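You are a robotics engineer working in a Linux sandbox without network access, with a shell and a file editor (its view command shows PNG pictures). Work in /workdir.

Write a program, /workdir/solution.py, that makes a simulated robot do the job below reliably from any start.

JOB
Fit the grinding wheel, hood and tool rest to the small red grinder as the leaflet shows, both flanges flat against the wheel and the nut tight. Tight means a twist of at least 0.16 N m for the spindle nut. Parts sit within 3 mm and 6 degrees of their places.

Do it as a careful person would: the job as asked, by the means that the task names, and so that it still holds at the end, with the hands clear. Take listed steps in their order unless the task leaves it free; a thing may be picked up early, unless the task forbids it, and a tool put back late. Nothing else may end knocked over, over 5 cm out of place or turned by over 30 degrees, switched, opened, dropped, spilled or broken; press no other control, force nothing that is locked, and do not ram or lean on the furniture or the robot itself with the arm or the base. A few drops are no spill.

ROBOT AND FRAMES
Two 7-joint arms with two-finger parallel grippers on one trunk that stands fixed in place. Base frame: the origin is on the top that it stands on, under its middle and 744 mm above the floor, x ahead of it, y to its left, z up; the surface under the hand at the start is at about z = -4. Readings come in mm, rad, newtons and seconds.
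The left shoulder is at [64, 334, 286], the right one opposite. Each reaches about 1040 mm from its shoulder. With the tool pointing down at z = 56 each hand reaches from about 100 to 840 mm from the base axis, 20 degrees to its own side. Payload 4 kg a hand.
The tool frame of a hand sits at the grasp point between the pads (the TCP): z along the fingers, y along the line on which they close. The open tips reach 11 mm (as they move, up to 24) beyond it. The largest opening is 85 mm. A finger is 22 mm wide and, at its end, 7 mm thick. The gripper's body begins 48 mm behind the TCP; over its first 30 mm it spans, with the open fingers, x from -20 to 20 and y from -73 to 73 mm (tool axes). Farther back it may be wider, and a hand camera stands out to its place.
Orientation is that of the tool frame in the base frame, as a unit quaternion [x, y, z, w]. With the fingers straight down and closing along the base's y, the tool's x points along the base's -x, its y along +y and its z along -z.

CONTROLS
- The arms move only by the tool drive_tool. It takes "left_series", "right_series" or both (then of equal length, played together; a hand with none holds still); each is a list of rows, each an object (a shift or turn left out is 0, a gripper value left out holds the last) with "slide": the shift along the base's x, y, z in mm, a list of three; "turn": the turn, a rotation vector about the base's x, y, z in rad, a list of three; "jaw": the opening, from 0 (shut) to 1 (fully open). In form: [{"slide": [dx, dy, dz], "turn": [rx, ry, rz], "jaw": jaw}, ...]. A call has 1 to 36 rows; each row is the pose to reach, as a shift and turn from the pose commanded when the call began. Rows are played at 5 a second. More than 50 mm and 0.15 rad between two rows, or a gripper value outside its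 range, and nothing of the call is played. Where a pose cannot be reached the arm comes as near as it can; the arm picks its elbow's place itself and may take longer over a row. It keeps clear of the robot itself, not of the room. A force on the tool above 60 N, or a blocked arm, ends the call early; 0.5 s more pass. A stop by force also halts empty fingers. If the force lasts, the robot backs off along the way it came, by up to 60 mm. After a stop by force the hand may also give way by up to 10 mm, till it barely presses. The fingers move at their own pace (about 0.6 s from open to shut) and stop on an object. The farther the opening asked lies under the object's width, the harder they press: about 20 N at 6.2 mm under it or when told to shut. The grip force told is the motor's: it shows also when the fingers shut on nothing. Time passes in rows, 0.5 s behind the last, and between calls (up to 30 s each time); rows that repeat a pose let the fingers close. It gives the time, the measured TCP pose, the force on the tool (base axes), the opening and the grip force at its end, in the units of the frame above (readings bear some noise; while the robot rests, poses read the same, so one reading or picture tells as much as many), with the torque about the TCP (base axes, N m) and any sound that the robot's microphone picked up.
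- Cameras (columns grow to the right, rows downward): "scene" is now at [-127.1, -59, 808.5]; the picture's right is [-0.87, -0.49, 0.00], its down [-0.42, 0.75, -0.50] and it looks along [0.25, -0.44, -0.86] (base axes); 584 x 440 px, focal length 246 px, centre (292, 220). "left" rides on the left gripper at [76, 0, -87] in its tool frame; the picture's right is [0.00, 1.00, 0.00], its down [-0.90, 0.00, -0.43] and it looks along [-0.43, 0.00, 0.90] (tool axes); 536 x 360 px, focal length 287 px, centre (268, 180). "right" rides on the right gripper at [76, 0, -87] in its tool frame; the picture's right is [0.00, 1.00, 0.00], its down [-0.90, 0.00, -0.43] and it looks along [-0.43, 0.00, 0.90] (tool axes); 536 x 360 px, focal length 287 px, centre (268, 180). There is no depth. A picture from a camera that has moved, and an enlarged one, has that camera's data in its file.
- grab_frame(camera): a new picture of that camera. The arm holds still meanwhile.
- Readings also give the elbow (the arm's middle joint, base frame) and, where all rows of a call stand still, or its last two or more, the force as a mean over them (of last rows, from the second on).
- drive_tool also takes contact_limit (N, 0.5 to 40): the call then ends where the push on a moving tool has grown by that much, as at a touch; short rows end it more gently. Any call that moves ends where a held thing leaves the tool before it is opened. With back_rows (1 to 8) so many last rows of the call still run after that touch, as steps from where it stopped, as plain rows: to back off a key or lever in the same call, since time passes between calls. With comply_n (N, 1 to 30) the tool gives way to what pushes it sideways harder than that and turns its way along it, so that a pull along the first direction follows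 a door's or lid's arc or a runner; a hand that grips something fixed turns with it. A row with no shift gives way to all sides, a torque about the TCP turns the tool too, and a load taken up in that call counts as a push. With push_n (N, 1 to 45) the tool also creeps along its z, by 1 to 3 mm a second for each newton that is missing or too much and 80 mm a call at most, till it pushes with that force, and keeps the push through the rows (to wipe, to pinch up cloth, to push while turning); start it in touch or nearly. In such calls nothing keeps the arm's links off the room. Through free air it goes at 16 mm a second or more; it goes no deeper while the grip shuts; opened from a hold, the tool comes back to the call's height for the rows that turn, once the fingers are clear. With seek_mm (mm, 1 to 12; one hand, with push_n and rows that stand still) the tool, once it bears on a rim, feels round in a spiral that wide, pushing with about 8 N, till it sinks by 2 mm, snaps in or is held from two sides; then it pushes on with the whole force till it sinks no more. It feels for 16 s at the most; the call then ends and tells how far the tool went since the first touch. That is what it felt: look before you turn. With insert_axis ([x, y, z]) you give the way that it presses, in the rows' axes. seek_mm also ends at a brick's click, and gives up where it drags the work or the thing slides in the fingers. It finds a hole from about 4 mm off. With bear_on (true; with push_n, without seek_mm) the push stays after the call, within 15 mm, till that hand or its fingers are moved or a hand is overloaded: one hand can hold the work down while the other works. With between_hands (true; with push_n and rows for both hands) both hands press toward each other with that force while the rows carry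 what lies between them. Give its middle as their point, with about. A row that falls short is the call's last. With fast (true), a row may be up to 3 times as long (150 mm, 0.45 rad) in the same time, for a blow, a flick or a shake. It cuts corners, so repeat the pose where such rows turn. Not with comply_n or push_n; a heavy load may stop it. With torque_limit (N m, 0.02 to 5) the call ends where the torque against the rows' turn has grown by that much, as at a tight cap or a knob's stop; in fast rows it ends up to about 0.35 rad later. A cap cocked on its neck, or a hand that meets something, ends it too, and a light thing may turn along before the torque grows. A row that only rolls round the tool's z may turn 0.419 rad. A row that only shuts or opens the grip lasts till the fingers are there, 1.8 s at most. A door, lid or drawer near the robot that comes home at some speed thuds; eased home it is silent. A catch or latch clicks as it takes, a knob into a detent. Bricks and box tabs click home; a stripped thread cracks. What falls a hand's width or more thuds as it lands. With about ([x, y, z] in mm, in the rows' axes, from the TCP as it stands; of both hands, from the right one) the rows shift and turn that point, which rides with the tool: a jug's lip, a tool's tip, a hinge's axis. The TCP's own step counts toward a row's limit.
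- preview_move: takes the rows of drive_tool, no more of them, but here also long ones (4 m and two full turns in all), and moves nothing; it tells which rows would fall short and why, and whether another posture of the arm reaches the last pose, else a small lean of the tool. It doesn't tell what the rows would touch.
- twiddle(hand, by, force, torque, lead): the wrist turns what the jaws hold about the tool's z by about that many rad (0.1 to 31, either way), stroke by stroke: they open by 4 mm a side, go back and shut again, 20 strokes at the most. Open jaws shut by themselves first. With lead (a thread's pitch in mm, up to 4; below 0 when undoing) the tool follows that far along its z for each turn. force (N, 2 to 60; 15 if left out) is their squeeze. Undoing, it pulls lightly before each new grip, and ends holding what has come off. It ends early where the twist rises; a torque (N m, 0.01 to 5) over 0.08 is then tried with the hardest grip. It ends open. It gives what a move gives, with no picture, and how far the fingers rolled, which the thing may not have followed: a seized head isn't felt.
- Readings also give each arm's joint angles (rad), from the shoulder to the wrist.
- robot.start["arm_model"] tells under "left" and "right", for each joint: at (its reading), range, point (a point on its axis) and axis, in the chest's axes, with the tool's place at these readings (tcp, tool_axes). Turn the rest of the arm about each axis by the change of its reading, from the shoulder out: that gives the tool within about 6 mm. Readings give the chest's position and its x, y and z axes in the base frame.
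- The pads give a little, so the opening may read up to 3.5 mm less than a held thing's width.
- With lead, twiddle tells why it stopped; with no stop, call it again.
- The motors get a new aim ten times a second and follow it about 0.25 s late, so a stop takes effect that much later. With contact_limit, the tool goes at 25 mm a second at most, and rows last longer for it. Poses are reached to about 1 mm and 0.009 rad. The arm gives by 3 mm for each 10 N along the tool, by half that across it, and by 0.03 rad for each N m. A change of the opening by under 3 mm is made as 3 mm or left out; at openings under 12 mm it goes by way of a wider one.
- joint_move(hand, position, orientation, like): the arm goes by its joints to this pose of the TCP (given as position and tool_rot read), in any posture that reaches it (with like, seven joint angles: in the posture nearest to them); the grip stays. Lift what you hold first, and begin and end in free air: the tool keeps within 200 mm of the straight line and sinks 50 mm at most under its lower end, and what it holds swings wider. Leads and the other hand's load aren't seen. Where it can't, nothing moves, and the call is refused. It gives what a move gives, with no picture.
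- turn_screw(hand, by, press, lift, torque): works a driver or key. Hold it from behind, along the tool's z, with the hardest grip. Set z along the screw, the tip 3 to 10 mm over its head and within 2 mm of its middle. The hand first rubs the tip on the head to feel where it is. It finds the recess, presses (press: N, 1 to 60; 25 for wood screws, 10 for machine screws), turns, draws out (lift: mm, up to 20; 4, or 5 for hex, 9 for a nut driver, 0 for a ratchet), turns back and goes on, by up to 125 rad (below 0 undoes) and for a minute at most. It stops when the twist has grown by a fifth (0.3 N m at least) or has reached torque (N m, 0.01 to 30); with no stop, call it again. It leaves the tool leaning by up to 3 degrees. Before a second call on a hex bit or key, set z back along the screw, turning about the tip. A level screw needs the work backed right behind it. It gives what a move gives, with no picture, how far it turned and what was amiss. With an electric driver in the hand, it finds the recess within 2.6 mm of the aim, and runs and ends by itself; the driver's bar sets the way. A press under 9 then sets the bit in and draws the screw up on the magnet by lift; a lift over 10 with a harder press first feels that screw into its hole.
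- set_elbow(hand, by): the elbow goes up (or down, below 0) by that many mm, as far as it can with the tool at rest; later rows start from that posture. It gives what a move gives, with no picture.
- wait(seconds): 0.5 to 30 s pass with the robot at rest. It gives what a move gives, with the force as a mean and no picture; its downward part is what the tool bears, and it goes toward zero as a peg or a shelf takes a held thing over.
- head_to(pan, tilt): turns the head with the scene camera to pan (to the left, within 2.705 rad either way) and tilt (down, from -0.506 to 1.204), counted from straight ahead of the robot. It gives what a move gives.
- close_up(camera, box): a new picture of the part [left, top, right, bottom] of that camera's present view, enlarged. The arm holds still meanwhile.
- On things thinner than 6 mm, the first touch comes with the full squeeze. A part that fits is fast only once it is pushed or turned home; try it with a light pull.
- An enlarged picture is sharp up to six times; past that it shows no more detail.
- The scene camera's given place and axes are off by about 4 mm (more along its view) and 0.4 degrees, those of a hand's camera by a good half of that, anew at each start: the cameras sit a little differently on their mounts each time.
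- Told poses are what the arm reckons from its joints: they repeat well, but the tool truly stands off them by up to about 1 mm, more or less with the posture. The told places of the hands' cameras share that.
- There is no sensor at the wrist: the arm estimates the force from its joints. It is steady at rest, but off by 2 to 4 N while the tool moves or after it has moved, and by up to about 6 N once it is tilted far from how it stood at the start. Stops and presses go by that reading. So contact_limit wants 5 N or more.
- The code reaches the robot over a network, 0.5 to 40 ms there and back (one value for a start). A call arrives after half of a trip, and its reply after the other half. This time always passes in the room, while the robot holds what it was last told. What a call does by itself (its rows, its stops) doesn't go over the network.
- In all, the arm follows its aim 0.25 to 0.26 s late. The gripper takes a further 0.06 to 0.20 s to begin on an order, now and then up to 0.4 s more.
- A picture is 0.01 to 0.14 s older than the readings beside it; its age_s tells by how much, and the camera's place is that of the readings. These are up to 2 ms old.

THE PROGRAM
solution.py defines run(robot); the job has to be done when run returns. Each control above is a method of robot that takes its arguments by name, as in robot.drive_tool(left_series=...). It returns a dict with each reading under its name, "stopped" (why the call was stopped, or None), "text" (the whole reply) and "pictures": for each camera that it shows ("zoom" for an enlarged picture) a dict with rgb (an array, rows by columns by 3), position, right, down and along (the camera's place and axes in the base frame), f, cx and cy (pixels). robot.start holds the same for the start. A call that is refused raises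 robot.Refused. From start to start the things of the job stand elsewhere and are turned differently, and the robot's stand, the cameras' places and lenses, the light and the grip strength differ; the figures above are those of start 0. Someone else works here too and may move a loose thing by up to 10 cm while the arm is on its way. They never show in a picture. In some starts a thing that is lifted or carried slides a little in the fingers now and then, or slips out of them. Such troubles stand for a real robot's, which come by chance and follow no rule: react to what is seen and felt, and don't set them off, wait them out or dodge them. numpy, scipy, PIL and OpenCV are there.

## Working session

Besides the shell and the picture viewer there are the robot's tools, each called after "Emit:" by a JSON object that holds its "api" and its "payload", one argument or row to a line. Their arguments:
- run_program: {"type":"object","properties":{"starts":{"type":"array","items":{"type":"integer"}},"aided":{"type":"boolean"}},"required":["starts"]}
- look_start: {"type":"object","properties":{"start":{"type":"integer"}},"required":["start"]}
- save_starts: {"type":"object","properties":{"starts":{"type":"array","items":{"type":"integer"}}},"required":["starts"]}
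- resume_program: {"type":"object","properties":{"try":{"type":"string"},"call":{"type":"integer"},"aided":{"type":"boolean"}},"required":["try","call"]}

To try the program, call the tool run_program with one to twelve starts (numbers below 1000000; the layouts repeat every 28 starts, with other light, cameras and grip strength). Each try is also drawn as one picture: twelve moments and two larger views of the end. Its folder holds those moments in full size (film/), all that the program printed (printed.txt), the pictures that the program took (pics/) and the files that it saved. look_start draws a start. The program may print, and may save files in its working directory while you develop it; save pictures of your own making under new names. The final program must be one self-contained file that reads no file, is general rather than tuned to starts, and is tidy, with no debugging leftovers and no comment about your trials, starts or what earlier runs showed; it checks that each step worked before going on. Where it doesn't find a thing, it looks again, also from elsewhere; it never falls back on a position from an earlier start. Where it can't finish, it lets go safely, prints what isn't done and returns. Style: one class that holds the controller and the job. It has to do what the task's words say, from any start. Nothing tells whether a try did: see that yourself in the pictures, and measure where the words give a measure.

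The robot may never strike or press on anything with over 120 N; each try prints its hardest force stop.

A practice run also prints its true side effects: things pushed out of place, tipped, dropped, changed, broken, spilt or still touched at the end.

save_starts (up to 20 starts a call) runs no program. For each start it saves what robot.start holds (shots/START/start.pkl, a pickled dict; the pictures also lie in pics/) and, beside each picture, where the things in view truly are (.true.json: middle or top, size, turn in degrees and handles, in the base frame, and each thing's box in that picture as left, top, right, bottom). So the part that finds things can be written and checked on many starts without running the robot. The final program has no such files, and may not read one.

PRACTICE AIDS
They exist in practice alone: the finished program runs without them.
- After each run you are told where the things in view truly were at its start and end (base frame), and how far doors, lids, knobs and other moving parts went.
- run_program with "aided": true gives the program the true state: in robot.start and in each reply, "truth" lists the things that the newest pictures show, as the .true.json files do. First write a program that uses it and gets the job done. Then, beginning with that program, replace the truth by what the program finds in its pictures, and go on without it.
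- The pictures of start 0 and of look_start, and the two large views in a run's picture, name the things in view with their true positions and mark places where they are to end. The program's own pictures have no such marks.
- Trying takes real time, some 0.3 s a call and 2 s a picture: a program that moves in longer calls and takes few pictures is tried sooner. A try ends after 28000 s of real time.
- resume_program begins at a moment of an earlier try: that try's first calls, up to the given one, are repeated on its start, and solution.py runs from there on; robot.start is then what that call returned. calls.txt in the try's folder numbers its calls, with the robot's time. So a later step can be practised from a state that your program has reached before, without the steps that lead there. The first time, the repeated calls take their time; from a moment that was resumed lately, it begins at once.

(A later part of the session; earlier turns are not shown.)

```bash
cd /workdir && cat src/f_grasp.py src/c_kit.py hook.py sm.sh
```

```text
# ---------------------------------------------------------------- ways to hold the parts
# A pinch is the pose of the finger tips, with z back along the fingers, the width between them and a cost.

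Grasp = collections.namedtuple("Grasp", "tool width cost")
Plan = collections.namedtuple("Plan", "hand grasp start goal final")
ROLLS = (0, *np.outer((0.15, 0.3, 0.5, 0.75, 1.05, 1.4, 1.75, 2.1, 2.45, 2.8), (-1, 1)).ravel(), np.pi)
APPROACH = np.array([shift(z=-back) for back in (130, 45, 0)])
ACROSS = turn(np.pi / 2 * Z)
PLAY = 10


def by_corner(x, lean):
    """Finger tips that slant to a round part's axis, with their leading corner at x."""
    return shift(x, 0, 8 * (lean - 0.8)) @ turn(lean * Y) @ shift(x=11)


def ring_pinches(name, size):
    part = PARTS[name]
    free = min((BOARD + part.radius - part.pocket[3]) * size - 2.4, 8)
    square = [(shift(x=out) @ turn(lean * Y) @ shift(z=-over), part.width, (out / 11) ** 2 + (8 - over) / 6)
              for out in (0, 3, 6, 9, 11) for lean in (0, -0.2, 0.2, -0.4, 0.4) for over in {8, free, 0.7 * free}]
    pinches = square + [(ABOUT_FACE @ tips, width, cost + 2) for tips, width, cost in square if "flange" in name]
    rim = min(np.abs(part.faces)) * size
    for flip, face in zip((ABOUT_FACE, ALONE), part.faces):
        bites = [(-rim - 2.5, part.width, 1.5), (1.1 - rim, part.width, 1.2 + 2 / rim)]
        bites.append((rim + 1.1, 24.2, 2.3) if abs(face) * size > rim + 4 else (max(rim - 6, -rim), part.width, 2.3))
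        if "flange" in name or flip is ALONE:
            pinches += [(flip @ by_corner(x, lean), width, cost)
                        for x, width, cost in bites for lean in (0.55, 0.8, 1.05, 1.28)]
    return pinches


def wheel_pinches(size):
    """By its faces; or, for a wheel that lies, between its rim and its bore."""
    return ([(flip @ shift(z=out * size) @ ACROSS, 16, (out - 30) / 10)
             for out in (30, 44) for flip in (ALONE, ABOUT_FACE)]
            + [(shift(y=side * size) @ by_corner(8 * size - 5, 0.8), 53, 2) for side in (-36, 36)])


def site_pinches(sites, size):
    """From all round each site, which is a pose with y along the closing line, a width and a cost."""
    return [(rigid(sized(size) @ site) @ turn(angle * Y) @ shift(aside, 0, -depth) @ flip, width,
             cost + abs(aside) / 30 + (17 - depth) ** 2 / 200)
            for site, width, cost in sites for angle in np.arange(24) * np.pi / 12
            for aside in (0, -6, 6) for depth in (5, 11, 17) for flip in (ALONE, ABOUT_FACE)]


HOOD_SITES = ([(shift(0, SOCKET_Y, 8) @ ACROSS, 12, 0), (shift(0, SOCKET_Y, -25), 12, 1.5)]
              + [(turn(angle * X) @ shift(y=71) @ ACROSS, 32, 1 + angle) for angle in (0.5, 0.9, 1.3)]
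              + [(turn(angle * X) @ shift(x, y), width, 2 + angle) for angle in (0.4, 1.1, 1.8)
                 for x, y, width in ((14, 72.1, 3.8), (-15, 64.9, 18.3))])
REST_SITES = ([(shift(z=-4) @ ACROSS, 48, 0)] + [(shift(x, 0, -4), 32, 0.4 + abs(x) / 20) for x in (0, -14, 14)]
              + [(shift(0, 0.5, -40) @ side, 12, 1) for side in (ALONE, ACROSS)]
              + [(shift(x, y, -5) @ turn(np.pi / 2 * X), 10, 1.5) for x, y in ((0, 10), (-17, 3), (17, 3))])


@functools.lru_cache(None)
def grasps(name, size):
    """Ways to hold a part, with the tool's pose given in the part's frame."""
    if name in STACK:
        pinches = wheel_pinches(size) if name == "wheel" else ring_pinches(name, size)
    else:
        pinches = site_pinches(HOOD_SITES if name == "hood" else REST_SITES, size)
    if name == "hood":  # its shell would hide the peg from a camera on that side
        pinches = [(tips, width, cost + (tips[1, 0] < 0)) for tips, width, cost in pinches]
    found = [Grasp(tips @ DOWN @ shift(z=-tip_reach(width * size)), width * size, cost)
             for tips, width, cost in pinches]
    points = size * PARTS[name].model["edge"][:, :3]

    def clear(grasp):
        x, _, z = carry(inverse(grasp.tool), points).T
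        return (z > -42 - (np.abs(x) - 45).clip(0)).all() and all(
            gaps(fingers(grasp.width + play), grasp.tool, points).min() > 1.4 for play in (4, PLAY))

    return found if name in STACK else list(filter(clear, found))


def likenesses(name, pose):
    """The poses in which a part looks the same as in this one, the upright ones first."""
    if name not in STACK:
        return np.array([rigid(pose)])
    level = rigid(pose) @ turn(np.arctan2(-pose[2, 1], pose[2, 2]) * X)
    flips = [ALONE] if "flange" in name else [ALONE, ABOUT_FACE]
    return np.array([level @ flip @ turn(roll * X) for roll in ROLLS for flip in flips])


def attitudes(name, tumbled=False):
    """But for its heading: the usual ways a part rests, the steady ones first; or else all ways it may lean."""
    if name in STACK:
        leans = (0, 0.4, 0.8, 1.2, 1.57) if tumbled else (0, 0.9, 1.57)
        return [turn(lean * Y) for lean in (*leans, *np.negative(leans[1:] if "flange" in name else ()))]
    if tumbled:
        return [turn(lean * Y) @ turn(roll * X) for lean in np.linspace(-np.pi / 2, np.pi / 2, 7)
                for roll in np.linspace(0, 2 * np.pi, int(11.5 * np.cos(lean)) + 1, endpoint=False)]
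    if name == "hood":
        return [turn(spin) for spin in (0.768 * X, 1.57 * Y, -1.57 * Y, 0 * X, -2.4 * X)]
    return [turn(spin) for spin in (0 * X, 1.35 * X, -1.35 * X, 1.17 * Y, -1.17 * Y, -3 * X)]


def standing(model, attitude):
    """The pose in which a model in this attitude stands on z = 0, with its middle over the origin."""
    middle, low = carry(attitude, model["middle"]), carry(attitude, model["edge"][:, :3]).min(0)
    return shift(-middle[0], -middle[1], -low[2]) @ attitude


# ---------------------------------------------------------------- the kit, at its nominal size
# The grinder's frame has its origin in the spindle's shoulder, x out along the spindle and z up.
# Every part's frame lies parallel to it once the part is fitted.

SPINDLE_HEIGHT, SPINDLE_RADIUS, THREAD_START, SPINDLE_END = 100.0, 6.35, 64.5, 67.3
SOCKET_X, SOCKET_Y, SOCKET_TOP, PEG_DEPTH, PLATE_TOP, BOARD = 32.0, 82.5, -31.5, 23.0, -93.0, 9.0
WORKPLACE = [(SOCKET_X, -SOCKET_Y, -30), (SOCKET_X, SOCKET_Y, -30), (40, 0, 7)]


def grinder_model():
    pieces = cone(0, SPINDLE_RADIUS, 48, SPINDLE_RADIUS, 2) + ring(48, SPINDLE_RADIUS, 1.5)
    pieces += drum(48, SPINDLE_RADIUS, THREAD_START, SPINDLE_RADIUS)
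    pieces += cone(THREAD_START, 5, SPINDLE_END, 5, 1) + ring(SPINDLE_END, 5, 1) + disc(-12, 0, 9.5, 2)
    pieces += cone(-26, 22.1, -12, 19.05, 2) + ring(-12, 19.05, 3) + ring(-26, 22.1, 3)
    pieces += cone(-39.5, 46, -26, 22.1, 5) + drum(-48, 50.2, -39.5, 46)
    pieces += cone(-190, 50.2, -48, 50.2, 6) + drum(-208, 35, -190, 50.2)
    pieces += block((-170, -39, PLATE_TOP), (-60, 39, -30)) + block((-28, -8, 22), (-12, 8, 40))
    for y in (-SOCKET_Y, SOCKET_Y):
        pieces += box((SOCKET_X - 11, y - 11, PLATE_TOP), (SOCKET_X + 11, y + 11, SOCKET_TOP), 3)
        pieces += oblong(SOCKET_X, y, SOCKET_TOP, 7.7, 7.7, 2)
    pieces += oblong(-75.75, 0, PLATE_TOP, 135.25, 94.8, 6)
    pieces += block((-211, -94.8, -SPINDLE_HEIGHT), (59.5, 94.8, PLATE_TOP))
    pieces += paint("red", (-180, -140, -100, -55), (-30, 30), [0]) + paint("red", [-20], [0], [0])
    return model_of(pieces + paint("grey", (10, 50), (-55, 0, 55), [PLATE_TOP]))


def bored(pieces, faces, bore):
    return model_of(pieces + ring(faces[0], bore, 1.2) + ring(faces[1], bore, 1.2))


def flange_model(hub_side):
    pieces = disc(-2.5, 2.5, 24, 2) + disc(*sorted((2.5 * hub_side, 7.5 * hub_side)), 12.1, 1.5)
    return bored(pieces + paint("yellow", [0], (-12, 12), (-12, 12)), (-2.5 * hub_side, 7.5 * hub_side), 7.3)


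def hood_model():
    span = (0.012, 2.176)
    pieces = ring(-16, 74, 3, span) + ring(16, 74, 3, span) + ring(-16, 56.8, 3, span)
    for angle in span:
        out = np.array([0, np.cos(angle), np.sin(angle)])
        pieces += line(74 * out - 16 * X, 74 * out + 16 * X, 2) + line(74 * out - 16 * X, 57 * out - 16 * X, 3)
    cuts = np.linspace(*span, 17)
    for start, end in zip(cuts, cuts[1:]):
        out = np.array([0, np.cos((start + end) / 2), np.sin((start + end) / 2)])
        pieces += paint("red", [0], [73 * out[1]], [73 * out[2]])
        for inner, x in ((71, 16), (57.1, -14)):
            pieces.append(("solid", np.array([
                [*out, 73.75], [*-out, -inner], [-1, 0, 0, 16], [1, 0, 0, x],
                [0, np.sin(start), -np.cos(start), 0.04], [0, -np.sin(end), np.cos(end), 0.04]])))
    return model_of(pieces + box((-6, SOCKET_Y - 6, -54.5), (6, SOCKET_Y + 6, 13), 3))


def rest_model():
    profile = [(-16, -10), (16, -10), (16, 0), (-13.2, 0), (-13.2, 4.8), (-16, 4.8)]
    pieces = block((-24, -16, -10), (24, 16, 0)) + block((-24, -16, 0), (24, -13.2, 4.8))
    for x in (-24, 24):
        pieces += loop([(x, *corner) for corner in profile], 2)
    for corner in profile:
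        pieces += line((-24, *corner), (24, *corner), 2)
    return model_of(pieces + box((-6, -5.5, -53), (6, 6.5, -9), 2) + paint("grey", (-17, 0, 17), (-9, 9), [-5]))


def leaflet_model():
    pieces = loop([(-210, -96, 2), (210, -96, 2), (210, 51, 265), (-210, 51, 265)], 12)
    for rise in np.linspace(0.1, 0.8, 5):
        pieces += paint("printed", np.linspace(-170, 170, 5), [147 * rise - 96], [265 * rise])
        pieces += paint("pale", (-203, 203), [147 * rise - 96], [265 * rise])
    (_, planes), corners = block((-210, -96, 0), (210, 96, 265))
    return model_of(pieces + [("solid", np.vstack([planes, [0, -0.873, 0.488, 84.7]])), corners])


GRINDER = grinder_model()
COLLAR = bored(disc(-6.75, 6.75, 11.5, 1.2) + paint("grey", [0], (-6, 6), (-6, 6)), (-6.75, 6.75), 7.3)
BUSH = bored(disc(-7, 7, 9.8, 1.2) + ring(-7.8, 9, 1.2) + ring(7.8, 9, 1.2) + drum(-7.8, 9, 7.8, 9)
             + paint("green", [0], (-5, 5), (-5, 5)), (-7.8, 7.8), 7.3)
NUT = bored(cone(-5.5, 16.8, 5.5, 16.8, 1.5) + ring(-6.5, 15.8, 1.5) + ring(6.5, 15.8, 1.5)
            + drum(-6.5, 15.8, 6.5, 15.8) + paint("grey", [0], (-8, 8), (-8, 8)), (-6.5, 6.5), 6.25)
WHEEL = bored(cone(-8, 62.3, 8, 62.3, 1.2) + ring(-8, 62.3, 4) + ring(8, 62.3, 4)
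              + paint("pale", [0], (-37, 37), (-37, 37)), (-8, 8), 10.5)
HOLDER = model_of(box((-75, -40, 0), (75, 40, BOARD), 4) + box((-61, -11, BOARD), (-39, 11, 34), 3)
                  + box((39, -11, BOARD), (61, 11, 34), 3))
LEAFLET = leaflet_model()

# A part: its model, where it sits on the grinder, how wide it is between the fingers, and for those
# that go on the spindle their radius, their faces and their pocket (middle, half length, half width, top).
Part = collections.namedtuple("Part", "model seat width radius faces pocket", defaults=[None] * 3)
PARTS = {
    "collar": Part(COLLAR, (6.75, 0, 0), 23, 11.5, (-6.75, 6.75), (-124.3, 11.3, 14, 13.8)),
    "inner flange": Part(flange_model(-1), (21, 0, 0), 48, 24, (-7.5, 2.5), (-79.9, 7, 24, 19)),
    "bush": Part(BUSH, (31.3, 0, 0), 19.6, 9.8, (-7.8, 7.8), (-35, 12.1, 12.6, 13.1)),
    "wheel": Part(WHEEL, (31.5, 0, 0), 16, 62.5, (-8, 8), (115.5, 12.5, 53, 32)),
    "outer flange": Part(flange_model(1), (42.5, 0, 0), 48, 24, (-2.5, 7.5), (15.2, 7, 24, 19)),
    "nut": Part(NUT, (57, 0, 0), 34, 17, (-6.5, 6.5), (60.5, 11.1, 18.1, 15.7)),
    "hood": Part(hood_model(), (SOCKET_X, 0, 0), 32),
    "tool rest": Part(rest_model(), (SOCKET_X, -SOCKET_Y - 0.5, -1.5), 48),
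}
STACK = [name for name, part in PARTS.items() if part.pocket]


def rack_model():
    pieces = box((-150, -55, 0), (150, 55, BOARD), 8)
    pieces += paint("yellow", np.linspace(-135, 135, 6), (-42, 42), [BOARD])
    for x, half_x, half_y, top in (PARTS[name].pocket for name in STACK):
        pieces += oblong(x, 0, top, half_x, half_y, 6) + block((x - half_x, -half_y, 0), (x + half_x, half_y, top))
    return model_of(pieces)


def in_rack(name):
    return shift(PARTS[name].pocket[0], 0, BOARD + PARTS[name].radius)


RACK = rack_model()




# ---- dev hook
import pickle, time, traceback, sys, builtins
_max = builtins.max
np.set_printoptions(suppress=True, precision=1, linewidth=200)
_log = open('log.txt', 'w'); _F = {'n': 0, 'self': None, 'last': None}
def P(*a):
    builtins.print('%4d %5.0f' % (len(_F.get('rec', [])), _F['self'].state['time_s'] if _F['self'] else 0), *a, file=_log, flush=True)
def _ps(T): return '%s y%.1f t%.1f k%.3f' % (T[:3, 3], np.degrees(heading(T)), np.degrees(np.arccos(rigid(T)[2, 2].clip(-1, 1))), np.linalg.norm(T[:3, 0]))
def _overlay(view, items, k=1.0):
    im = np.ascontiguousarray((255 * (view['rgb'][:, :, ::-1] / 255.) ** .8).astype(np.uint8))
    for model, pose in items:
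        f = probe(view, model, pose, .5)
        if not f: continue
        ok = (f['weights'] * (np.abs(f['offsets']) < max(1, .25 * f['zoom']))).max(1)
        for p, o in zip(f['pixels'], ok):
            cv2.circle(im, tuple(((p - .5) * 16).astype(int).tolist()), 14, (0, 255, 0) if o > .4 else (255, 0, 255), -1, cv2.LINE_AA, 4)
    return cv2.resize(im, (536, 360))
_fit = fit
def _ov(tag, S, extra=''):
    V = {}
    for v, m, p in S: V.setdefault(id(v['rgb']), (v, []))[1].append((m, p))
    _F['n'] += 1; counts = np.array([support(*e) for e in S])
    cv2.imwrite('o%03d_%s.jpg' % (_F['n'], tag.replace(' ', '')), np.hstack([_overlay(*x) for x in list(V.values())[-2:]]))
    P('  fit', _F['n'], tag, 'share %.2f' % share(counts), int(counts[:, 1].sum()), _ps(S[0][2]), 'f%d' % S[-1][0]['f'], extra)
def fit(scene, spread, blurs):
    values, counts = _fit(scene, spread, blurs)
    fr = sys._getframe(1)
    while fr.f_code.co_name not in vars(Fitter): fr = fr.f_back
    if fr.f_code.co_name in ('spot', 'measure_grinder'): _ov(fr.f_code.co_name + '_' + str(fr.f_locals.get('name', '')), scene(values))
    return values, counts
_best_of = best_of
def best_of(results):
    r = _best_of(results); fr = sys._getframe(1); L = fr.f_locals; n = fr.f_code.co_name
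    vs = {'sight': lambda: [L['zoom']], 'second_look': lambda: L['both'], 'measure_held': lambda: L['views'][1:]}.get(n)
    if vs:
        T = r[-1]; nm = L.get('name') or _F['self'].held.name
        _ov(n + '_' + nm, [(v, PARTS[nm].model, T) for v in vs()], 'min %.2f ' % r[1] + _cmp(0, nm, T) if n == 'second_look' else 'score %.2f' % r[0])
    return r
_search = search
def search(*a, **k):
    t = time.process_time(); r = _search(*a, **k); P('  search %.1fs' % (time.process_time() - t), ['%.2f' % s for s, _ in r[:5]]); return r
_NAMES = {'collar': 'spacer collar', 'inner flange': 'wheel flange', 'outer flange': 'wheel flange', 'bush': 'reducing bush', 'wheel': 'grinding wheel', 'nut': 'spindle nut', 'hood': 'wheel hood', 'tool rest': 'tool rest', 'rack': 'wheel rack', 'leaflet': 'leaflet', 'holder': 'peg holder'}
_MID = {'inner flange': (-2.5, 0, 0), 'outer flange': (2.5, 0, 0), 'hood': (0, 23.3, 9.7), 'tool rest': (0, 0, -24.1), 'rack': (0, 0, 16), 'leaflet': (0, 0, 132.5), 'holder': (0, 0, 17)}
def _cmp(self, name, pose):
    key = 'leaflet' if 'leaflet' in name else name
    T = [t for t in _F.get('truth', []) if t['name'] == _NAMES.get(key)]
    if not T: return ''
    c = carry(pose, _MID.get(key, (0, 0, 0))); t = min(T, key=lambda t: np.linalg.norm(c - t['centre']))
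    return 'ERR %s true %s yaw %s tilt %s' % (c - t['centre'], t['centre'], t['yaw'], t['tilt'])
def _wrap(name, after=None):
    f = getattr(Fitter, name, None)
    if f is None: return
    def g(self, *a, **k):
        _F['self'] = self
        try: r = f(self, *a, **k)
        except Trouble as e:
            if _F['last'] is not e: P('!!', name, e)
            _F['last'] = e; raise
        if after: after(self, r, *a, **k)
        return r
    setattr(Fitter, name, g)
def _call(self, r, control, **k):
    _F.setdefault('rec', []).append((control, k, {a: ({c: {x: y for x, y in p.items() if x != 'rgb'} for c, p in b.items()} if a == 'pictures' else b) for a, b in r.items()}))
    if r.get('truth'):
        names = {t['name'] for t in r['truth']}
        _F['truth'] = [t for t in _F.get('truth', []) if t['name'] not in names or t['name'] == 'leaflet' and t not in r['truth']] + r['truth']
    ex = [l for l in r['text'].split('\n') if not l.startswith(('left', 'right', 'chest', 'head', 'time'))]
    if ex and control in ('drive_tool', 'joint_move', 'wait'): P('  text', control, ex)
_wrap('call', _call)
_wrap('note', lambda s, r, name, pose: P('note', name, _ps(pose), _cmp(s, name, pose)))
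_wrap('find_leaflets', lambda s, r: [P('note', n, _ps(p), _cmp(s, n, p)) for n, (_, p) in s.things.items() if 'leaflet' in n])
_wrap('by_joints', lambda s, r, g, j: P('  jm', s.hand, sys._getframe(2).f_code.co_name, g[:3, 3], j, s.reading('joint angles') * JOINT_SIGNS[s.hand]))
_wrap('travel', lambda s, r, c, *a, **k: P('  travel', s.hand, c[0][:3, 3], 'tilt %.2f' % np.arccos(-c[0][2, 2].clip(-1, 1)), s.reading('joint angles') * JOINT_SIGNS[s.hand], 'plan', s.posture(c)))
_tilt = lambda T: np.degrees(np.arccos(-T[2, 2].clip(-1, 1)))
_wrap('plan', lambda s, r, n: P('PLAN', n, r.hand, 'final' if r.final else 'REGRASP ' + _ps(r.goal), 'w%.0f c%.1f' % r.grasp[1:], 'tips', carry(r.grasp.tool, (0, 0, tip_reach(r.grasp.width))), 'z', r.grasp.tool[:3, 2], 'x', r.grasp.tool[:3, 0], 'tilts %.0f %.0f' % (_tilt(r.start @ r.grasp.tool), _tilt(r.goal @ r.grasp.tool))))
_wrap('sight', lambda s, r, n, *a, **k: P('sight', n, _ps(r), _cmp(s, n, r)))
_wrap('close_look', lambda s, r, n, v, m: _ov('close_' + n, [(r[1], PARTS[n].model, r[2][0])], 'res %.2f ' % r[0] + _cmp(s, n, r[2][0])))
_wrap('off_seat', lambda s, r, n: P('OFF', n, '%.1f %.3f' % tuple(r), (inverse(s.way_in(n)[0]) @ s.things[n][1])[:3, 3]))
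_wrap('measure_held', lambda s, r: P('held', s.held[0], s.held[1][:3, 3], _cmp(s, s.held[0], s.tool() @ s.held[1]), 'G', _ps(s.things['grinder'][1])))
def _pushed(s, r, home, *a):
    R = s.at_grinder()[:3, :3]; P('push', r, difference(home, s.tool())[0] @ R, 'F', s.reading('contact_force') @ R, _cmp(s, s.held[0], s.tool() @ s.held[1]))
_wrap('push_home', _pushed); _wrap('ease_on_wheel', _pushed)
_wrap('feel_spindle', lambda s, r: P('feel %.1f' % r, s.reading('contact_force'), s.lag()[0]))
_wrap('start_thread', lambda s, r, w: P('thread', r, '%.1f' % (s.lag()[0] @ w)))
_wrap('turn_nut', lambda s, r, st, p: _F.setdefault('tw', []).append('%d:%d' % (len(st) - 1, 100 * r)))
_wrap('tighten', lambda s, r: P('TWISTS', *_F.pop('tw')))
for _n in ('take', 'insert', 'find', 'locate', 'set_down', 'let_go', 'advance'): _wrap(_n)
def _pic(s, v, *a, **k):
    if _F.get('keep'): _F.setdefault('views', []).append((len(_F['rec']), {k: (cv2.imencode('.png', x.astype(np.uint8))[1] if k == 'rgb' else x) for k, x in v.items() if k != 'tone'}, _F.get('truth'), s.size, s.bench))
_wrap('picture', _pic)
_MODELS = dict({n: p.model for n, p in PARTS.items()}, G=GRINDER, R=RACK, H=HOLDER, B=BENCH, T=TRUNK, C=COLUMN)
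def _save(self, tag):
    d = {k: v for k, v in vars(self).items() if k not in ('robot', 'state')}; d['held'] = d['held'] and tuple(d['held'])
    with open('state_%s.pkl' % tag.replace(' ', ''), 'wb') as f:
        p = pickle.Pickler(f); p.persistent_id = lambda o: next((n for n, m in _MODELS.items() if o is m), None); p.dump((len(_F['rec']), d))
def _load(f):
    u = pickle.Unpickler(f); u.persistent_load = _MODELS.get; return u.load()
def _case(name):
    f = getattr(Fitter, name)
    def g(self, *a, **k):
        d = {k: (dict(v) if isinstance(v, dict) else v) for k, v in vars(self).items() if k not in ('robot', 'bare')}; d['held'] = d['held'] and tuple(d['held']); d['state'].pop('pictures', 0)
        _F.setdefault('cases', []).append((name, len(_F['rec']), d, a)); return f(self, *a, **k)
    setattr(Fitter, name, g)
for _n in ('measure_held', 'off_seat', 'plan'): _case(_n)
_fp0 = Fitter.fit_part
def _fp1(self, name): _save(self, name); return _fp0(self, name)
Fitter.fit_part = _fp1
_run = run
def run(robot):
    t = time.process_time()
    try: _run(robot)
    except Exception:
        P(traceback.format_exc()); builtins.print(traceback.format_exc()[-100:])
    P('cpu %.0f' % (time.process_time() - t))
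    if _F.get('cases'):
        with open('cases.pkl', 'wb') as f:
            p = pickle.Pickler(f); p.persistent_id = lambda o: next((n for n, m in _MODELS.items() if o is m), None); p.dump(_F['cases'])
    pickle.dump(({a: ({c: {x: y for x, y in p.items() if x != 'rgb'} for c, p in b.items()} if a == 'pictures' else b) for a, b in robot.start.items()}, _F.get('rec')), open('rec.pkl', 'wb'))
_F['keep'] = True
#!/bin/bash
# sm.sh RUN : one-line summaries
for d in runs/$(printf %03d $1)_*; do echo -n "${d:9}: "; awk '/ OFF /{n=$4; if($5!~/^[0-9]/){v=$6;a=$7}else{v=$5;a=$6}; o[n]=v "/" int(a*57.3+.5)} / feel /{f=$4} /REGRASP/{r++} /!!/{t++} / cpu /{c=$4} END{printf "feel %s",f; for(k in o) printf " %s %s",substr(k,1,3),o[k]; print " regr",r+0,"tr",t+0,"cpu",c}' $d/log.txt; grep TWISTS $d/log.txt | awk '{printf "   n%d",NF-3; for(i=NF-9;i<=NF;i++) printf " %s",$i; print ""}'; done
```

```bash
cd /workdir && cat src/a_geom.py src/b_shape.py src/e_arm.py
```

```text
"""Fits the grinding wheel, the hood and the tool rest to the small grinder.

Things are found by laying edge models of them over the hand cameras' pictures.
Lengths are in mm and angles in rad. A pose is a 4 x 4 matrix; that of a part of
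the kit also carries the kit's size, which is measured on the grinder.
"""
import collections
import contextlib
import functools
import itertools

import cv2
import numpy as np
from scipy.spatial.transform import Rotation

X, Y, Z = np.eye(3)
COMPASS = np.array([(np.cos(angle), np.sin(angle), 0) for angle in np.arange(16) * np.pi / 8])
HANDS = ("right", "left")


# ---------------------------------------------------------------- poses

def unit(v):
    return v / np.maximum(np.linalg.norm(v, axis=-1, keepdims=True), 1e-12)


def wrap(angle):
    return (angle + np.pi) % (2 * np.pi) - np.pi


def circle(middle, radius):
    return middle + radius * COMPASS


def pose_of(place=(0, 0, 0), axes=np.eye(3)):
    pose = np.eye(4)
    pose[:3, :3], pose[:3, 3] = axes, place
    return pose


def shift(x=0.0, y=0.0, z=0.0):
    return pose_of((x, y, z))


def turn(vector):
    return pose_of(axes=cv2.Rodrigues(np.array(vector, float))[0])


def sized(size):
    return pose_of(axes=size * np.eye(3))


def rigid(pose):
    """The pose without its size."""
    return pose_of(pose[:3, 3], unit(pose[:3, :3].T).T)


def carry(pose, points):
    return np.asarray(points, float) @ pose[:3, :3].T + pose[:3, 3]


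def inverse(pose):
    return np.linalg.inv(pose)


def heading(pose):
    return np.arctan2(pose[1, 0], pose[0, 0])


def upright(pose):
    return rigid(pose)[2, 2] > 0.98


def difference(start, goal):
    """The shift and the rotation vector, in base axes, that lead from one pose to another."""
    spin = rigid(goal)[:3, :3] @ rigid(start)[:3, :3].T
    return goal[:3, 3] - start[:3, 3], Rotation.from_matrix(spin).as_rotvec()


def nudged(pose, slide, spin=(0, 0, 0)):
    """The pose shifted, and turned about its own origin, in base axes."""
    return pose_of(pose[:3, 3] + slide, turn(spin)[:3, :3] @ pose[:3, :3])


ALONE, DOWN, ABOUT_FACE = np.eye(4), turn(np.pi * X), turn(np.pi * Z)


# ---------------------------------------------------------------- edge models
# A model is made of pieces: "edge" rows are points with their tangents, "flank" rows lie on
# a surface round the x axis, "paint" rows are points whose colour differs from the bench's by
# one of the tints, a "solid" is a convex body that hides things and stands in the way, and
# "corner" rows bound the solids.

TINTS = {"red": (3.3, -3.3, 0), "green": (-3.3, 3.3, 0), "grey": (-4, 0, 4), "yellow": (0, 4, -4),
         "pale": (0.8, 0.8, 0.8)}
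HUES = {"red": (0.65, 0), "green": (-0.1, 0.8), "grey": (0, 0), "yellow": (0.55, 0.28), "pale": (0.05, 0)}
COATS = [*TINTS, "printed"]


def line(start, end, step):
    start, end = np.array(start, float), np.array(end, float)
    count = max(1, int(np.linalg.norm(end - start) / step + 0.43))
    points = start + np.outer((np.arange(count) + 0.5) / count, end - start)
    return [("edge", np.hstack([points, np.tile(unit(end - start), (count, 1))]))]


def loop(corners, step):
    return [piece for a, b in zip(corners, corners[1:] + corners[:1]) for piece in line(a, b, step)]


def oblong(x, y, z, half_x, half_y, step):
    return loop([(x + i * half_x, y + j * half_y, z) for i, j in ((1, 1), (-1, 1), (-1, -1), (1, -1))], step)


def paint(coat, *coordinates):
    return [("paint", np.array(list(itertools.product(*coordinates, [COATS.index(coat)])), float))]


def ring(x, radius, step, span=(0, 2 * np.pi)):
    count = max(8, int(radius * (span[1] - span[0]) / step))
    angle = span[0] + (np.arange(count) + 0.5) / count * (span[1] - span[0])
    cos, sin, zero = np.cos(angle), np.sin(angle), np.zeros(count)
    return [("edge", np.stack([zero + x, radius * cos, radius * sin, zero, -sin, cos], 1))]


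def block(low, high):
    planes = np.column_stack([np.vstack([-np.eye(3), np.eye(3)]), np.r_[np.negative(low), high]])
    return [("solid", planes), ("corner", np.array([low, high]))]


def box(low, high, step):
    pieces = block(low, high)
    for corner in itertools.product((0, 1), repeat=3):
        for axis in np.flatnonzero(np.array(corner) == 0):
            start = np.where(corner, high, low).astype(float)
            pieces += line(start, start + np.eye(3)[axis] * (high[axis] - low[axis]), step)
    return pieces


def drum(x0, r0, x1, r1):
    angle = np.arange(24) * np.pi / 12
    slope, radius = (r1 - r0) / (x1 - x0), max(r0, r1)
    sides = np.stack([np.full(24, -slope), np.cos(angle), np.sin(angle),
                      np.full(24, r0 - slope * x0 - 0.009 * radius)], 1) / np.hypot(1, slope)
    return [("solid", np.vstack([sides, [-1, 0, 0, -x0], [1, 0, 0, x1]])),
            ("corner", np.array([(x0, -radius, -radius), (x1, radius, radius)]))]


def cone(x0, r0, x1, r1, step):
    count = max(1, int(np.hypot(x1 - x0, r1 - r0) / step + 0.43))
    rows = [(x0 + t * (x1 - x0), r0 + t * (r1 - r0), (r1 - r0) / (x1 - x0), side)
            for t in (np.arange(count) + 0.5) / count for side in (-1, 1)]
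    return [("flank", np.array(rows))] + drum(x0, r0, x1, r1)


def disc(x0, x1, radius, step):
    return cone(x0, radius, x1, radius, step) + ring(x0, radius, step) + ring(x1, radius, step)


def model_of(pieces):
    def rows(kind, width):
        return np.vstack([np.zeros((0, width))] + [data for name, data in pieces if name == kind])
    corners = np.vstack([rows("corner", 3), rows("edge", 6)[:, :3]])
    return {"edge": rows("edge", 6), "flank": rows("flank", 4), "paint": rows("paint", 4),
            "solid": [data for name, data in pieces if name == "solid"],
            "middle": (corners.min(0) + corners.max(0)) / 2, "half": np.ptp(corners, axis=0) / 2}


def gaps(model, pose, points, enough=np.inf):
    """How far points in the base frame are, at least, from the model's solids; roughly where it is enough."""
    local, size = carry(inverse(pose), points), np.linalg.norm(pose[:3, 0])
    apart = functools.reduce(np.maximum, np.moveaxis(np.abs(local - model["middle"]) - model["half"], -1, 0))
    near = apart * size < enough
    local = local[near].T
    apart[near] = np.maximum(apart[near], np.min([(planes[:, :3] @ local - planes[:, 3:]).max(0)
                                                  for planes in model["solid"]], 0))
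    return apart * size


def hidden(model, points, eye):
    """Which points the model's solids hide from the eye, all in the model's frame."""
    covered = np.zeros(len(points), bool)
    for planes in model["solid"]:
        out = points @ planes[:, :3].T - planes[:, 3] + 0.05
        rate = (eye - points) @ planes[:, :3].T
        cross = -out / np.where(np.abs(rate) < 1e-9, 1e-9, rate)
        enter = np.where(rate <= -1e-9, cross, 0).max(1).clip(0)
        covered |= enter < np.where(rate > -1e-9, cross, 1).min(1).clip(None, 1)
    return covered


def outline(model, eye):
    """Points and tangents of the edges that the eye sees, in the model's frame."""
    x, radius, slope, side = model["flank"].T
    cos = (radius + slope * (eye[0] - x)) / max(np.hypot(eye[1], eye[2]), 1e-6)
    angle = np.arctan2(eye[2], eye[1]) + side * np.arccos(cos.clip(-1, 1))
    flank = np.stack([x, radius * np.cos(angle), radius * np.sin(angle),
                      np.ones_like(x), slope * np.cos(angle), slope * np.sin(angle)], 1)
    rows = np.vstack([model["edge"], flank[np.abs(cos) < 0.98]])
    rows = rows[~hidden(model, rows[:, :3], eye)]
    return rows[:, :3], rows[:, 3:]


# ---------------------------------------------------------------- the robot

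UPPER_ARM, FOREARM, HAND, FULL_OPENING = 420.8, 314.3, 309.6, 85.0
JOINT_SIGNS = {"right": np.array([1, 1, -1, 1, -1, 1, -1]), "left": np.array([-1, 1, 1, 1, 1, 1, 1])}
SWIVELS = np.linspace(-1.0, 1.0, 11)
TRUNK = model_of(block((-80, -48, 0), (50, 48, 170)) + block((-200, -25, 170), (25, 25, 700))
                 + block((-260, -110, 700), (-40, 110, 900)))
COLUMN = model_of(drum(0, 50, 700, 50) + drum(0, 75, 8, 75))
BENCH = model_of(block((-3000, -3000, -100), (3000, 3000, 0)))


def tip_reach(width):
    """How far the finger tips stand beyond the TCP at this opening."""
    return np.sqrt(57.5 ** 2 - (width / 2 - 5.7) ** 2) - 33.4


@functools.lru_cache(None)
def fingers(width):
    """The gripper as its own camera sees it, in the tool's frame."""
    tip, half, pieces = tip_reach(width), width / 2, []
    for side in (-1, 1):
        inner, seam, outer, root = side * half, side * (half + 1.6), side * (half + 6.65), tip - 37.5
        for y in (inner, seam, outer):
            pieces += line((11, y, root + 1), (11, y, tip - 3), 2)
        pieces += line((-11, inner, root + 12), (-11, inner, tip - 3), 2)
        pieces += line((-8, inner, tip), (8, inner, tip), 2) + line((-10, inner, root), (10, inner, root), 2)
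        for z in (root, tip - 3.45):
            pieces += line((11, seam, z), (11, outer, z), 1)
        for x, near, far, low, high in ((11, 0, 6.65, root, tip), (9, 6.65, 14, root, tip - 17),
                                        (19.5, 3, 45, -80, root - 1)):
            y = sorted((side * (half + near), side * (half + far)))
            pieces += block((-x, y[0], low), (x, y[1], high))
    return model_of(pieces)


def hand_balls(width):
    """Balls that wrap the hand, in the tool's frame: place, radius and the room wanted round each."""
    tip, half = tip_reach(width), width / 2
    rows = [(0, 0, z, 46, 35) for z in range(-120, -320, -48)]
    for side in (-1, 1):
        rows += [(x * wide, side * (half + y), tip - z, 1, 2)
                 for x in (-1, 0, 1) for y in (1, 6) for wide, z in ((10, 1), (10, 8), (10, 20), (10, 36))]
        rows += [(x, side * (half + 9), tip - 50, 5, 3) for x in (-14.5, 14.5)]
        rows += [(0, side * (half + 9), tip - 28, 7, 5), (0, side * (half + 15), tip - 50, 14, 6)]
        rows += [(x, side * y, -50, 2, 6) for x in (-18, 18) for y in (8, 35, 62)]
        rows += [(0, side * y, -75, 22, 12) for y in (16, 51)] + [(70, side * 25, -105, 28, 25)]
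    return np.array(rows, float)


def roll_bend_roll(axes):
    return np.stack([np.arctan2(axes[..., 1, 2], axes[..., 0, 2]), np.arccos(axes[..., 2, 2].clip(-1, 1)),
                     np.arctan2(axes[..., 2, 1], -axes[..., 2, 0])], -1)


def solve_arm(shoulder, tools):
    """Joint angles by tool pose and swivel of the elbow, and the wrist's distance by tool pose."""
    wrists = tools[:, :3, 3] - HAND * tools[:, :3, 2] - shoulder
    distance = np.linalg.norm(wrists, axis=1)
    span = distance.clip(110, UPPER_ARM + FOREARM - 0.01)[:, None, None]
    out = unit(wrists)[:, None]
    side = unit(np.cross(Z, out))
    along = (UPPER_ARM ** 2 - FOREARM ** 2 + span ** 2) / (2 * span)
    bow = np.cos(SWIVELS)[:, None] * np.cross(out, side) + np.sin(SWIVELS)[:, None] * side
    elbows = along * out + np.sqrt(UPPER_ARM ** 2 - along ** 2) * bow
    upper, fore = unit(elbows), unit(wrists[:, None] - elbows)
    hinge = unit(np.cross(upper, fore))
    wrist_axes = np.stack([np.cross(hinge, fore), hinge, fore], -2) @ (tools[:, None, :3, :3] * [-1, -1, 1])
    return np.concatenate([roll_bend_roll(np.stack([np.cross(hinge, upper), hinge, upper], -1)),
                           np.arccos((upper * fore).sum(-1, keepdims=True).clip(-1, 1)),
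                           roll_bend_roll(wrist_axes)], -1), distance


def squeeze(room, wanted):
    """A cost that is 0 with the room wanted, 1 with none, and soars beyond."""
    lack = 1 - room / wanted
    return lack.clip(0, 1) ** 2 + (lack > 1) * (8 + 2 * lack)


def strain(shoulder, courses):
    """How hard each course, a series of tool poses, is on the joints; and the posture to begin it in."""
    joints, distance = solve_arm(shoulder, courses.reshape(-1, 4, 4))
    joints = joints.reshape(*courses.shape[:2], len(SWIVELS), 7)
    distance = distance.reshape(*courses.shape[:2], 1)
    rolls = np.abs(np.unwrap(joints[..., 4::2], axis=1))
    cost = (squeeze(distance - 249, 35) + squeeze(726 - distance, 50) + squeeze(2.0 - joints[..., 5], 0.2)
            + squeeze(joints[..., 5] - 0.15, 0.3) + squeeze(2.98 - rolls, 0.3).sum(-1)).max(1) + SWIVELS ** 2
    return cost.min(1), joints[np.arange(len(cost)), 0, cost.argmin(1)]


def polar(shoulder, tool, last_joint):
    """A tool pose as the wrist's bearing, distance and height, and the tool's tilt and spin seen from
    there. The spin is counted the way the last joint is wound."""
    wrist = tool[:3, 3] - HAND * tool[:3, 2] - shoulder
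    bearing = np.arctan2(wrist[1], wrist[0])
    facing = turn(-bearing * Z) @ tool @ DOWN
    tilt = unit(np.cross(Z, facing[:3, 2])) * np.arccos(facing[2, 2].clip(-1, 1))
    spin = wrap(heading(turn(-tilt) @ facing) + last_joint) - last_joint
    return np.array([bearing, np.hypot(*wrist[:2]), wrist[2], *tilt[:2], spin])


def from_polar(shoulder, values):
    bearing, distance, height, tilt_x, tilt_y, spin = values
    return (shift(*shoulder) @ turn(bearing * Z) @ shift(distance, 0, height) @ turn((tilt_x, tilt_y, 0))
            @ turn(spin * Z) @ DOWN @ shift(z=HAND))
```

```bash
cd /workdir && cat src/d_vision.py; cat tmp/drop.py
```

```text
# ---------------------------------------------------------------- pictures

def view_of(picture, mount=np.eye(4), screens=()):
    """A picture with its camera's pose. Screens are (model, pose) pairs that hide things in it."""
    axes = np.column_stack([picture["right"], picture["down"], picture["along"]])
    camera = pose_of(picture["position"], Rotation.from_matrix(axes).as_matrix())
    rgb = np.asarray(picture["rgb"], np.float32)
    return {"camera": camera @ mount, "f": picture["f"], "centre": np.array([picture["cx"], picture["cy"]]),
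            "rgb": rgb, "tone": np.log(cv2.GaussianBlur(rgb, (0, 0), 0.6) + 0.5 * rgb.mean() + 1),
            "screens": list(screens)}


def to_pixels(view, local):
    return view["centre"] + view["f"] * local[..., :2] / np.maximum(local[..., 2:], 1.0)


def project(view, points):
    return to_pixels(view, carry(inverse(view["camera"]), points))


def on_level(view, pixels, z):
    """Where the rays through pixels meet the level plane at z."""
    flat = (np.asarray(pixels, float) - view["centre"]) / view["f"]
    rays = np.concatenate([flat, np.ones_like(flat[..., :1])], -1) @ view["camera"][:3, :3].T
    eye = view["camera"][:3, 3]
    return eye + rays * (z - eye[2]) / np.minimum(rays[..., 2:], -1e-3)


def in_sight(view, points, skip=None):
    pixels = project(view, points)
    seen = ((pixels > 2) & (pixels < np.array(view["rgb"].shape[1::-1]) - 2)).all(-1)
    for model, pose in view["screens"]:
        if model is not skip:
            back = inverse(pose)
            seen[seen] = ~hidden(model, carry(back, points[seen]), carry(back, view["camera"][:3, 3]))
    return seen


def seen_edges(view, model, pose):
    points, tangents = outline(model, carry(inverse(pose), view["camera"][:3, 3]))
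    seen = in_sight(view, carry(pose, points), skip=model)
    return points[seen], tangents[seen]


def sample(image, pixels):
    """Bilinear samples at a two-dimensional array of pixel places."""
    grid = np.asarray(pixels, np.float32) - 0.5
    return cv2.remap(image, grid[..., 0], grid[..., 1], cv2.INTER_LINEAR, borderMode=cv2.BORDER_REPLICATE)


def probe(view, model, pose, reach):
    """The picture's edges that lie within reach of each seen edge point, across it."""
    points, tangents = seen_edges(view, model, pose)
    if len(points) < 3:
        return None
    local = inverse(view["camera"]) @ pose
    pixels = to_pixels(view, carry(local, points))
    along = unit(to_pixels(view, carry(local, points + 0.1 * tangents)) - pixels)
    normals = np.stack([-along[:, 1], along[:, 0]], 1)
    zoom = view["f"] / np.median(carry(local, points)[:, 2])
    half = int(np.clip(reach * zoom, 2, 60)) + 3
    steps = np.arange(-half, half + 1.0)
    across = pixels[:, None] + steps[:, None] * normals[:, None]
    strips = [np.mean([sample(view["tone"], across + (k + j) * along[:, None]) for j in (-0.5, 0.5)], 0)
              for k in (-2, 0, 2)]
    slopes = np.array([strip[:, 2:] - strip[:, :-2] for strip in strips])
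    mean = slopes.mean(0)
    strength = np.sqrt(np.maximum((mean ** 2).sum(-1) - 1.5 * slopes.var(0).sum(-1), 0))
    before, middle, after = strength[:, :-2], strength[:, 1:-1], strength[:, 2:]
    peak = (middle > before) & (middle >= after)
    offsets = steps[2:-2] + peak * 0.5 * (before - after) / np.minimum(before - 2 * middle + after, -1e-9)
    halo = cv2.dilate(middle.astype(np.float32), np.ones((1, 7), np.uint8))
    weights = peak * middle ** 2 / (middle ** 2 + 0.07 ** 2) * (middle > 0.3 * halo)
    return {"points": points, "pixels": pixels, "normals": normals,
            "offsets": offsets, "weights": weights, "zoom": zoom}


def fit(scene, spread, blurs):
    """Adjusts parameters till the edges of scene(parameters), a list of (view, model, pose), lie on
    the pictures' edges. The parameters start at 0 and are expected within about their spread; blurs
    are the distances over which edges attract, stage by stage. Returns the parameters and, for each
    entry of the scene, the numbers of edge points that are confirmed and that are in sight."""
    spread = np.asarray(spread, float)
    values = np.zeros(len(spread))

    def misses(trial):
        return [((project(view, carry(pose, found["points"])) - found["pixels"]) * found["normals"]).sum(1)
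                for (view, _, pose), found in zip(scene(trial), probes) if found]

    for blur in blurs:
        probes = [probe(view, model, pose, 3 * blur) for view, model, pose in scene(values)]
        live = [found for found in probes if found]
        if not live:
            break
        rates = [np.stack(columns, 1) / 1e-3
                 for columns in zip(*(misses(values + 1e-3 * step) for step in np.diag(spread)))]
        change = np.zeros(len(spread))
        for _ in range(8):
            matrix, pull = np.eye(len(spread)), -values / spread
            for found, rate in zip(live, rates):
                sigma = max(0.7, blur * found["zoom"])
                odds = found["weights"] * np.exp(-0.5 * ((found["offsets"] - (rate @ change)[:, None]) / sigma) ** 2)
                total = odds.sum(1) + 1e-9
                weight = total / (total + 0.15) / sigma ** 2
                matrix += rate.T @ (rate * weight[:, None])
                pull += rate.T @ (weight * (odds * found["offsets"]).sum(1) / total)
            change = np.linalg.solve(matrix, pull)
        values = values + change * spread
    return values, np.array([support(*entry) for entry in scene(values)])


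def support(view, model, pose):
    """The numbers of edge points that the picture confirms, and that are in sight."""
    found = probe(view, model, pose, 0.5)
    if not found:
        return 0.0, 0
    near = np.abs(found["offsets"]) < max(1.0, 0.25 * found["zoom"])
    return (found["weights"] * near).max(1).sum(), len(near)


def share(counts):
    confirmed, in_view = np.reshape(counts, (-1, 2)).sum(0)
    return confirmed / (in_view + 5)


def evidence(counts):
    """How much speaks for a pose: the more edges are in sight and confirmed, the more."""
    return np.sum(np.dot(counts, (1, -0.4)))


def resemblance(view, model, pose):
    """How well, from 0 to 1, a picture shows a part's contour all round, with its colour inside."""
    found = probe(view, model, pose, 1.5)
    if not found:
        return 0
    camera = inverse(pose) @ view["camera"]
    eye, aside = camera[:3, 3], found["normals"] @ camera[:3, :2].T
    inward = sum(side * hidden(model, 2 * (found["points"] + 0.8 * side * aside) - eye, eye) for side in (-1, 1))
    tones = sample(view["tone"], project(view, carry(pose, [found["points"] + 1.5 * inward[:, None] * aside])))[0]
    hue = np.array(HUES[COATS[int(model["paint"][0, 3])]])
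    discolour = np.linalg.norm(tones @ [(1, -1), (0, 2), (-1, -1)] - hue, axis=1) / (0.5 + 0.3 * np.linalg.norm(hue))
    edged = (found["weights"] * (np.abs(found["offsets"]) < max(1.5, 0.8 * found["zoom"]))).max(1) > 0.3
    shown = (edged * np.exp(-discolour ** 4))[inward != 0]
    spots = np.linalg.svd(found["pixels"] - found["pixels"].mean(0), full_matrices=False)[0]
    sectors = np.floor(np.arctan2(*((spots - spots.min(0)) / np.ptp(spots, axis=0) - 0.5)[inward != 0].T) * 8 / np.pi)
    return sum(shown[sectors == sector].mean() for sector in set(sectors)) / max(len(set(sectors)), 13)


def ranked(results):
    """Results that begin with their score, the best first."""
    return sorted(results, key=lambda result: -result[0])


def best_of(results):
    return ranked(results)[0]


def distinct(results, keep, apart=np.inf):
    """The best of some (score, pose) pairs, without those that lie near a better one and are turned like it."""
    best = []
    for score, pose in ranked(results):
        if len(best) < keep and all(np.linalg.norm(pose[:3, 3] - other[:3, 3]) > apart
                                    or np.linalg.norm(pose[:3, :3] - other[:3, :3]) > 0.6 for _, other in best):
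            best.append((score, pose))
    return best


def refine(views, members, pose, spread, blurs, axes=np.eye(3)):
    """Fits the pose of a thing whose members are (model, pose) pairs. The spread is that of its shift and
    its turn along the axes, and of its size. Returns the share of its edges that is confirmed, and the pose."""
    def placed(values):
        return nudged(pose, axes @ values[:3], axes @ values[3:6]) @ sized(1 + values[6])

    values, counts = fit(lambda trial: [(view, model, placed(trial) @ local)
                                        for view in views for model, local in members],
                         np.maximum(spread, 1e-7), blurs)
    return share(counts), placed(values)


def triangulate(views, model, pose, lean=0.1):
    """Fits a pose in two views whose rays may miss each other a little.
    Returns the evidence for it, the lesser resemblance, and the pose."""
    skew = unit(np.cross(*(pose[:3, 3] - view["camera"][:3, 3] for view in views)))

    def scene(trial):
        return [(view, model, nudged(pose, trial[:3] + miss * trial[6] * skew, trial[3:6]))
                for view, miss in zip(views, (1, 0))]

    values, counts = fit(scene, (5, 5, 10, lean, lean, 0.1, 1), np.geomspace(3, 0.25, 6))
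    return evidence(counts), min(resemblance(*entry) for entry in scene(values)), scene(values)[1][2]


def cue_maps(view, slack, bench):
    """Maps of where edges of eight directions lie within slack pixels, followed by one for each tint."""
    tone = view["tone"]
    across, down = cv2.Sobel(tone, -1, 1, 0) / 4, cv2.Sobel(tone, -1, 0, 1) / 4
    spot = cv2.getStructuringElement(cv2.MORPH_ELLIPSE, (2 * int(slack) + 1,) * 2)
    maps = []
    for cos, sin in ((np.cos(angle), np.sin(angle)) for angle in np.arange(8) * np.pi / 8):
        slope = (np.linalg.norm(across * cos + down * sin, axis=2)
                 - 1.5 * np.linalg.norm(down * cos - across * sin, axis=2)).clip(0)
        near = cv2.GaussianBlur(cv2.dilate(slope ** 2 / (slope ** 2 + 0.08 ** 2), spot), (0, 0), slack / 2)
        maps.append(near - 0.8 * cv2.blur(near, (int(12 * slack),) * 2))
    grid = np.stack(np.meshgrid(np.arange(4, tone.shape[1], 8), np.arange(4, tone.shape[0], 8)), -1)
    ground = on_level(view, grid, bench + 36)
    clear = in_sight(view, ground)
    close = clear & (np.linalg.norm((ground - view["camera"][:3, 3])[..., :2], axis=-1) < 600)
    ground_tone = np.median(tone[4::8, 4::8][close | ~close.any()], 0)
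    maps += [cv2.GaussianBlur(((tone - ground_tone) @ tint).clip(0, 1), (0, 0), slack / 2) - 0.3
             for tint in TINTS.values()]
    corners = cv2.cornerMinEigenVal(tone.mean(2), int(5 * slack))
    maps.append((corners / 0.002).clip(0, 1) - 0.3)
    maps = np.array(maps, np.float32) * cv2.resize(clear.astype(np.float32), tone.shape[1::-1])
    maps[:, [0, -1]] = 0
    return maps


def cues(view, members, pose, count=70):
    """Points of a thing in the base frame, each with the number of the map that should show it."""
    edges, paints = [], []
    for model, local in members:
        placed = pose @ local
        points, tangents = outline(model, carry(inverse(placed), view["camera"][:3, 3]))
        along = project(view, carry(placed, points + 0.1 * tangents)) - project(view, carry(placed, points))
        direction = np.round(np.arctan2(along[:, 0], -along[:, 1]) * 8 / np.pi) % 8
        edges.append(np.column_stack([carry(placed, points), direction]))
        paints.append(np.column_stack([carry(placed, model["paint"][:, :3]), model["paint"][:, 3] + 8]))
    edges = np.vstack(edges)
    return edges[np.linspace(0, len(edges) - 1, count).astype(int)], np.vstack(paints)


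def search(view, members, stances, bench, slack, centre, radius, keep=5):
    """The likeliest poses of a thing that stands within radius of centre in one of the stances, which
    are its poses at x = y = 0. Slack is the search's grain in mm."""
    eye, height = view["camera"][:3, 3], view["rgb"].shape[0]
    zoom = view["f"] / np.linalg.norm(eye - (*centre[:2], bench))
    slack = max(slack, 1.5 / zoom)
    maps = cue_maps(view, slack * zoom, bench)
    maps = maps.reshape(-1, maps.shape[2])
    back = inverse(view["camera"])
    tiles = int(np.ceil(4 * radius / (eye[2] - bench)))
    strips = np.array_split(np.arange(-radius, radius + 1, 1.2 * slack), tiles)
    found = []
    for xs, ys in itertools.product(strips, repeat=2):
        places = np.stack(np.meshgrid(xs + centre[0], ys + centre[1], [0.0]), -1).reshape(-1, 3)
        places = places[np.linalg.norm(places[:, :2] - centre[:2], axis=1) <= radius]
        places = places[in_sight(dict(view, screens=()), places + bench * Z)][:32000]
        if not len(places):
            continue
        middle = places.mean(0)
        offsets = ((places - middle) @ back[:3, :3].T).astype(np.float32)
        for stance in stances:
            edges, paints = cues(view, members, shift(*middle) @ stance)
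            rows = np.vstack([edges, paints])
            weights = np.r_[np.full(len(edges), 1 / len(edges)), np.full(len(paints), 0.5 / len(paints))]
            x, y, z = offsets.T[:, :, None] + carry(back, rows[:, :3]).T[:, None].astype(np.float32)
            scale = np.float32(view["f"]) / np.maximum(z, 1)
            across = x * scale + np.float32(view["centre"][0] - 0.5)
            down = (y * scale + np.float32(view["centre"][1] - 0.5)).clip(0, height - 1)
            scores = cv2.remap(maps, across, down + (height * rows[:, 3]).astype(np.float32),
                               cv2.INTER_NEAREST) @ weights.astype(np.float32)
            found.append((scores.max(), shift(*places[scores.argmax()]) @ stance))
    return distinct(found, keep, 4 * slack)


def bare_places(view, bench):
    """Places round which the view shows nothing but the bench, each with the radius that is free."""
    span = np.arange(-300, 301, 5)
    grid = np.stack(np.meshgrid(span, span, [0]), -1)[:, :, 0] + on_level(view, view["centre"], bench)
    seen, tone = in_sight(dict(view, screens=()), grid), sample(view["tone"], project(view, grid))
    light = tone.mean(-1)
    hue = tone - light[..., None]
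    plain = (seen & (np.linalg.norm(hue - np.median(hue[seen], 0), axis=-1) < 0.09)
             & (np.abs(light - cv2.blur(light, (5, 5))) < 0.1) & (np.abs(light - np.median(light[seen])) < 0.4))
    free = 5 * cv2.distanceTransform(np.pad(plain, 1).astype(np.uint8), cv2.DIST_L2, 3)[1:-1:6, 1:-1:6]
    return np.column_stack([grid[::6, ::6][free > 45], free[free > 45]])


import random
_play = Fitter.play; _D = {'done': {}, 'rows': None}
def _drop_play(self, poses, opening=None, **k):
    n = self.held and self.held.name
    if not n: _D['rows'] = None
    elif n in DROPS and _D['done'].get(n, 0) < 1 and not k:
        if _D['rows'] is None: _D['rows'] = random.randint(4, 22)
        if len(poses) > _D['rows']:
            i = _D['rows']; _D['done'][n] = 1; poses = poses[:i + 4]
            steps = [difference(self.aim[self.hand], p) for p in poses]
            rows = [{'slide': s.tolist(), 'turn': t.tolist(), 'jaw': 0 if j < i else float(min(1, (self.held.width + 4) / 85))} for j, (s, t) in enumerate(steps)]
            rows += [rows[-1]] * 2 + [dict(rows[-1], jaw=0)]
            st = self.call('drive_tool', **{self.hand + '_series': rows})['stopped']
            self.aim[self.hand] = self.tool() if st else poses[-1]
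            P('DROPPED', n, i, self.tool()[:3, 3]); _save(self, 'drop' + n)
            return _play(self, [self.aim[self.hand]])
        _D['rows'] -= len(poses)
    return _play(self, poses, opening, **k)
Fitter.play = _drop_play
_fp = Fitter.fit_part
def _fit_part(self, name):
    try: _fp(self, name)
    except Trouble as e:
        P('GIVEUP', name, e); _print('GIVEUP', name); self.free_hand(); self.held = None
Fitter.fit_part = _fit_part
def _quick(self): self.things['nut'] = (NUT, self.way_in('nut')[0]); raise Lost('skip tighten')
Fitter.tighten = _quick
_print = print
def print(*a): pass
DROPS = list(PARTS)
```

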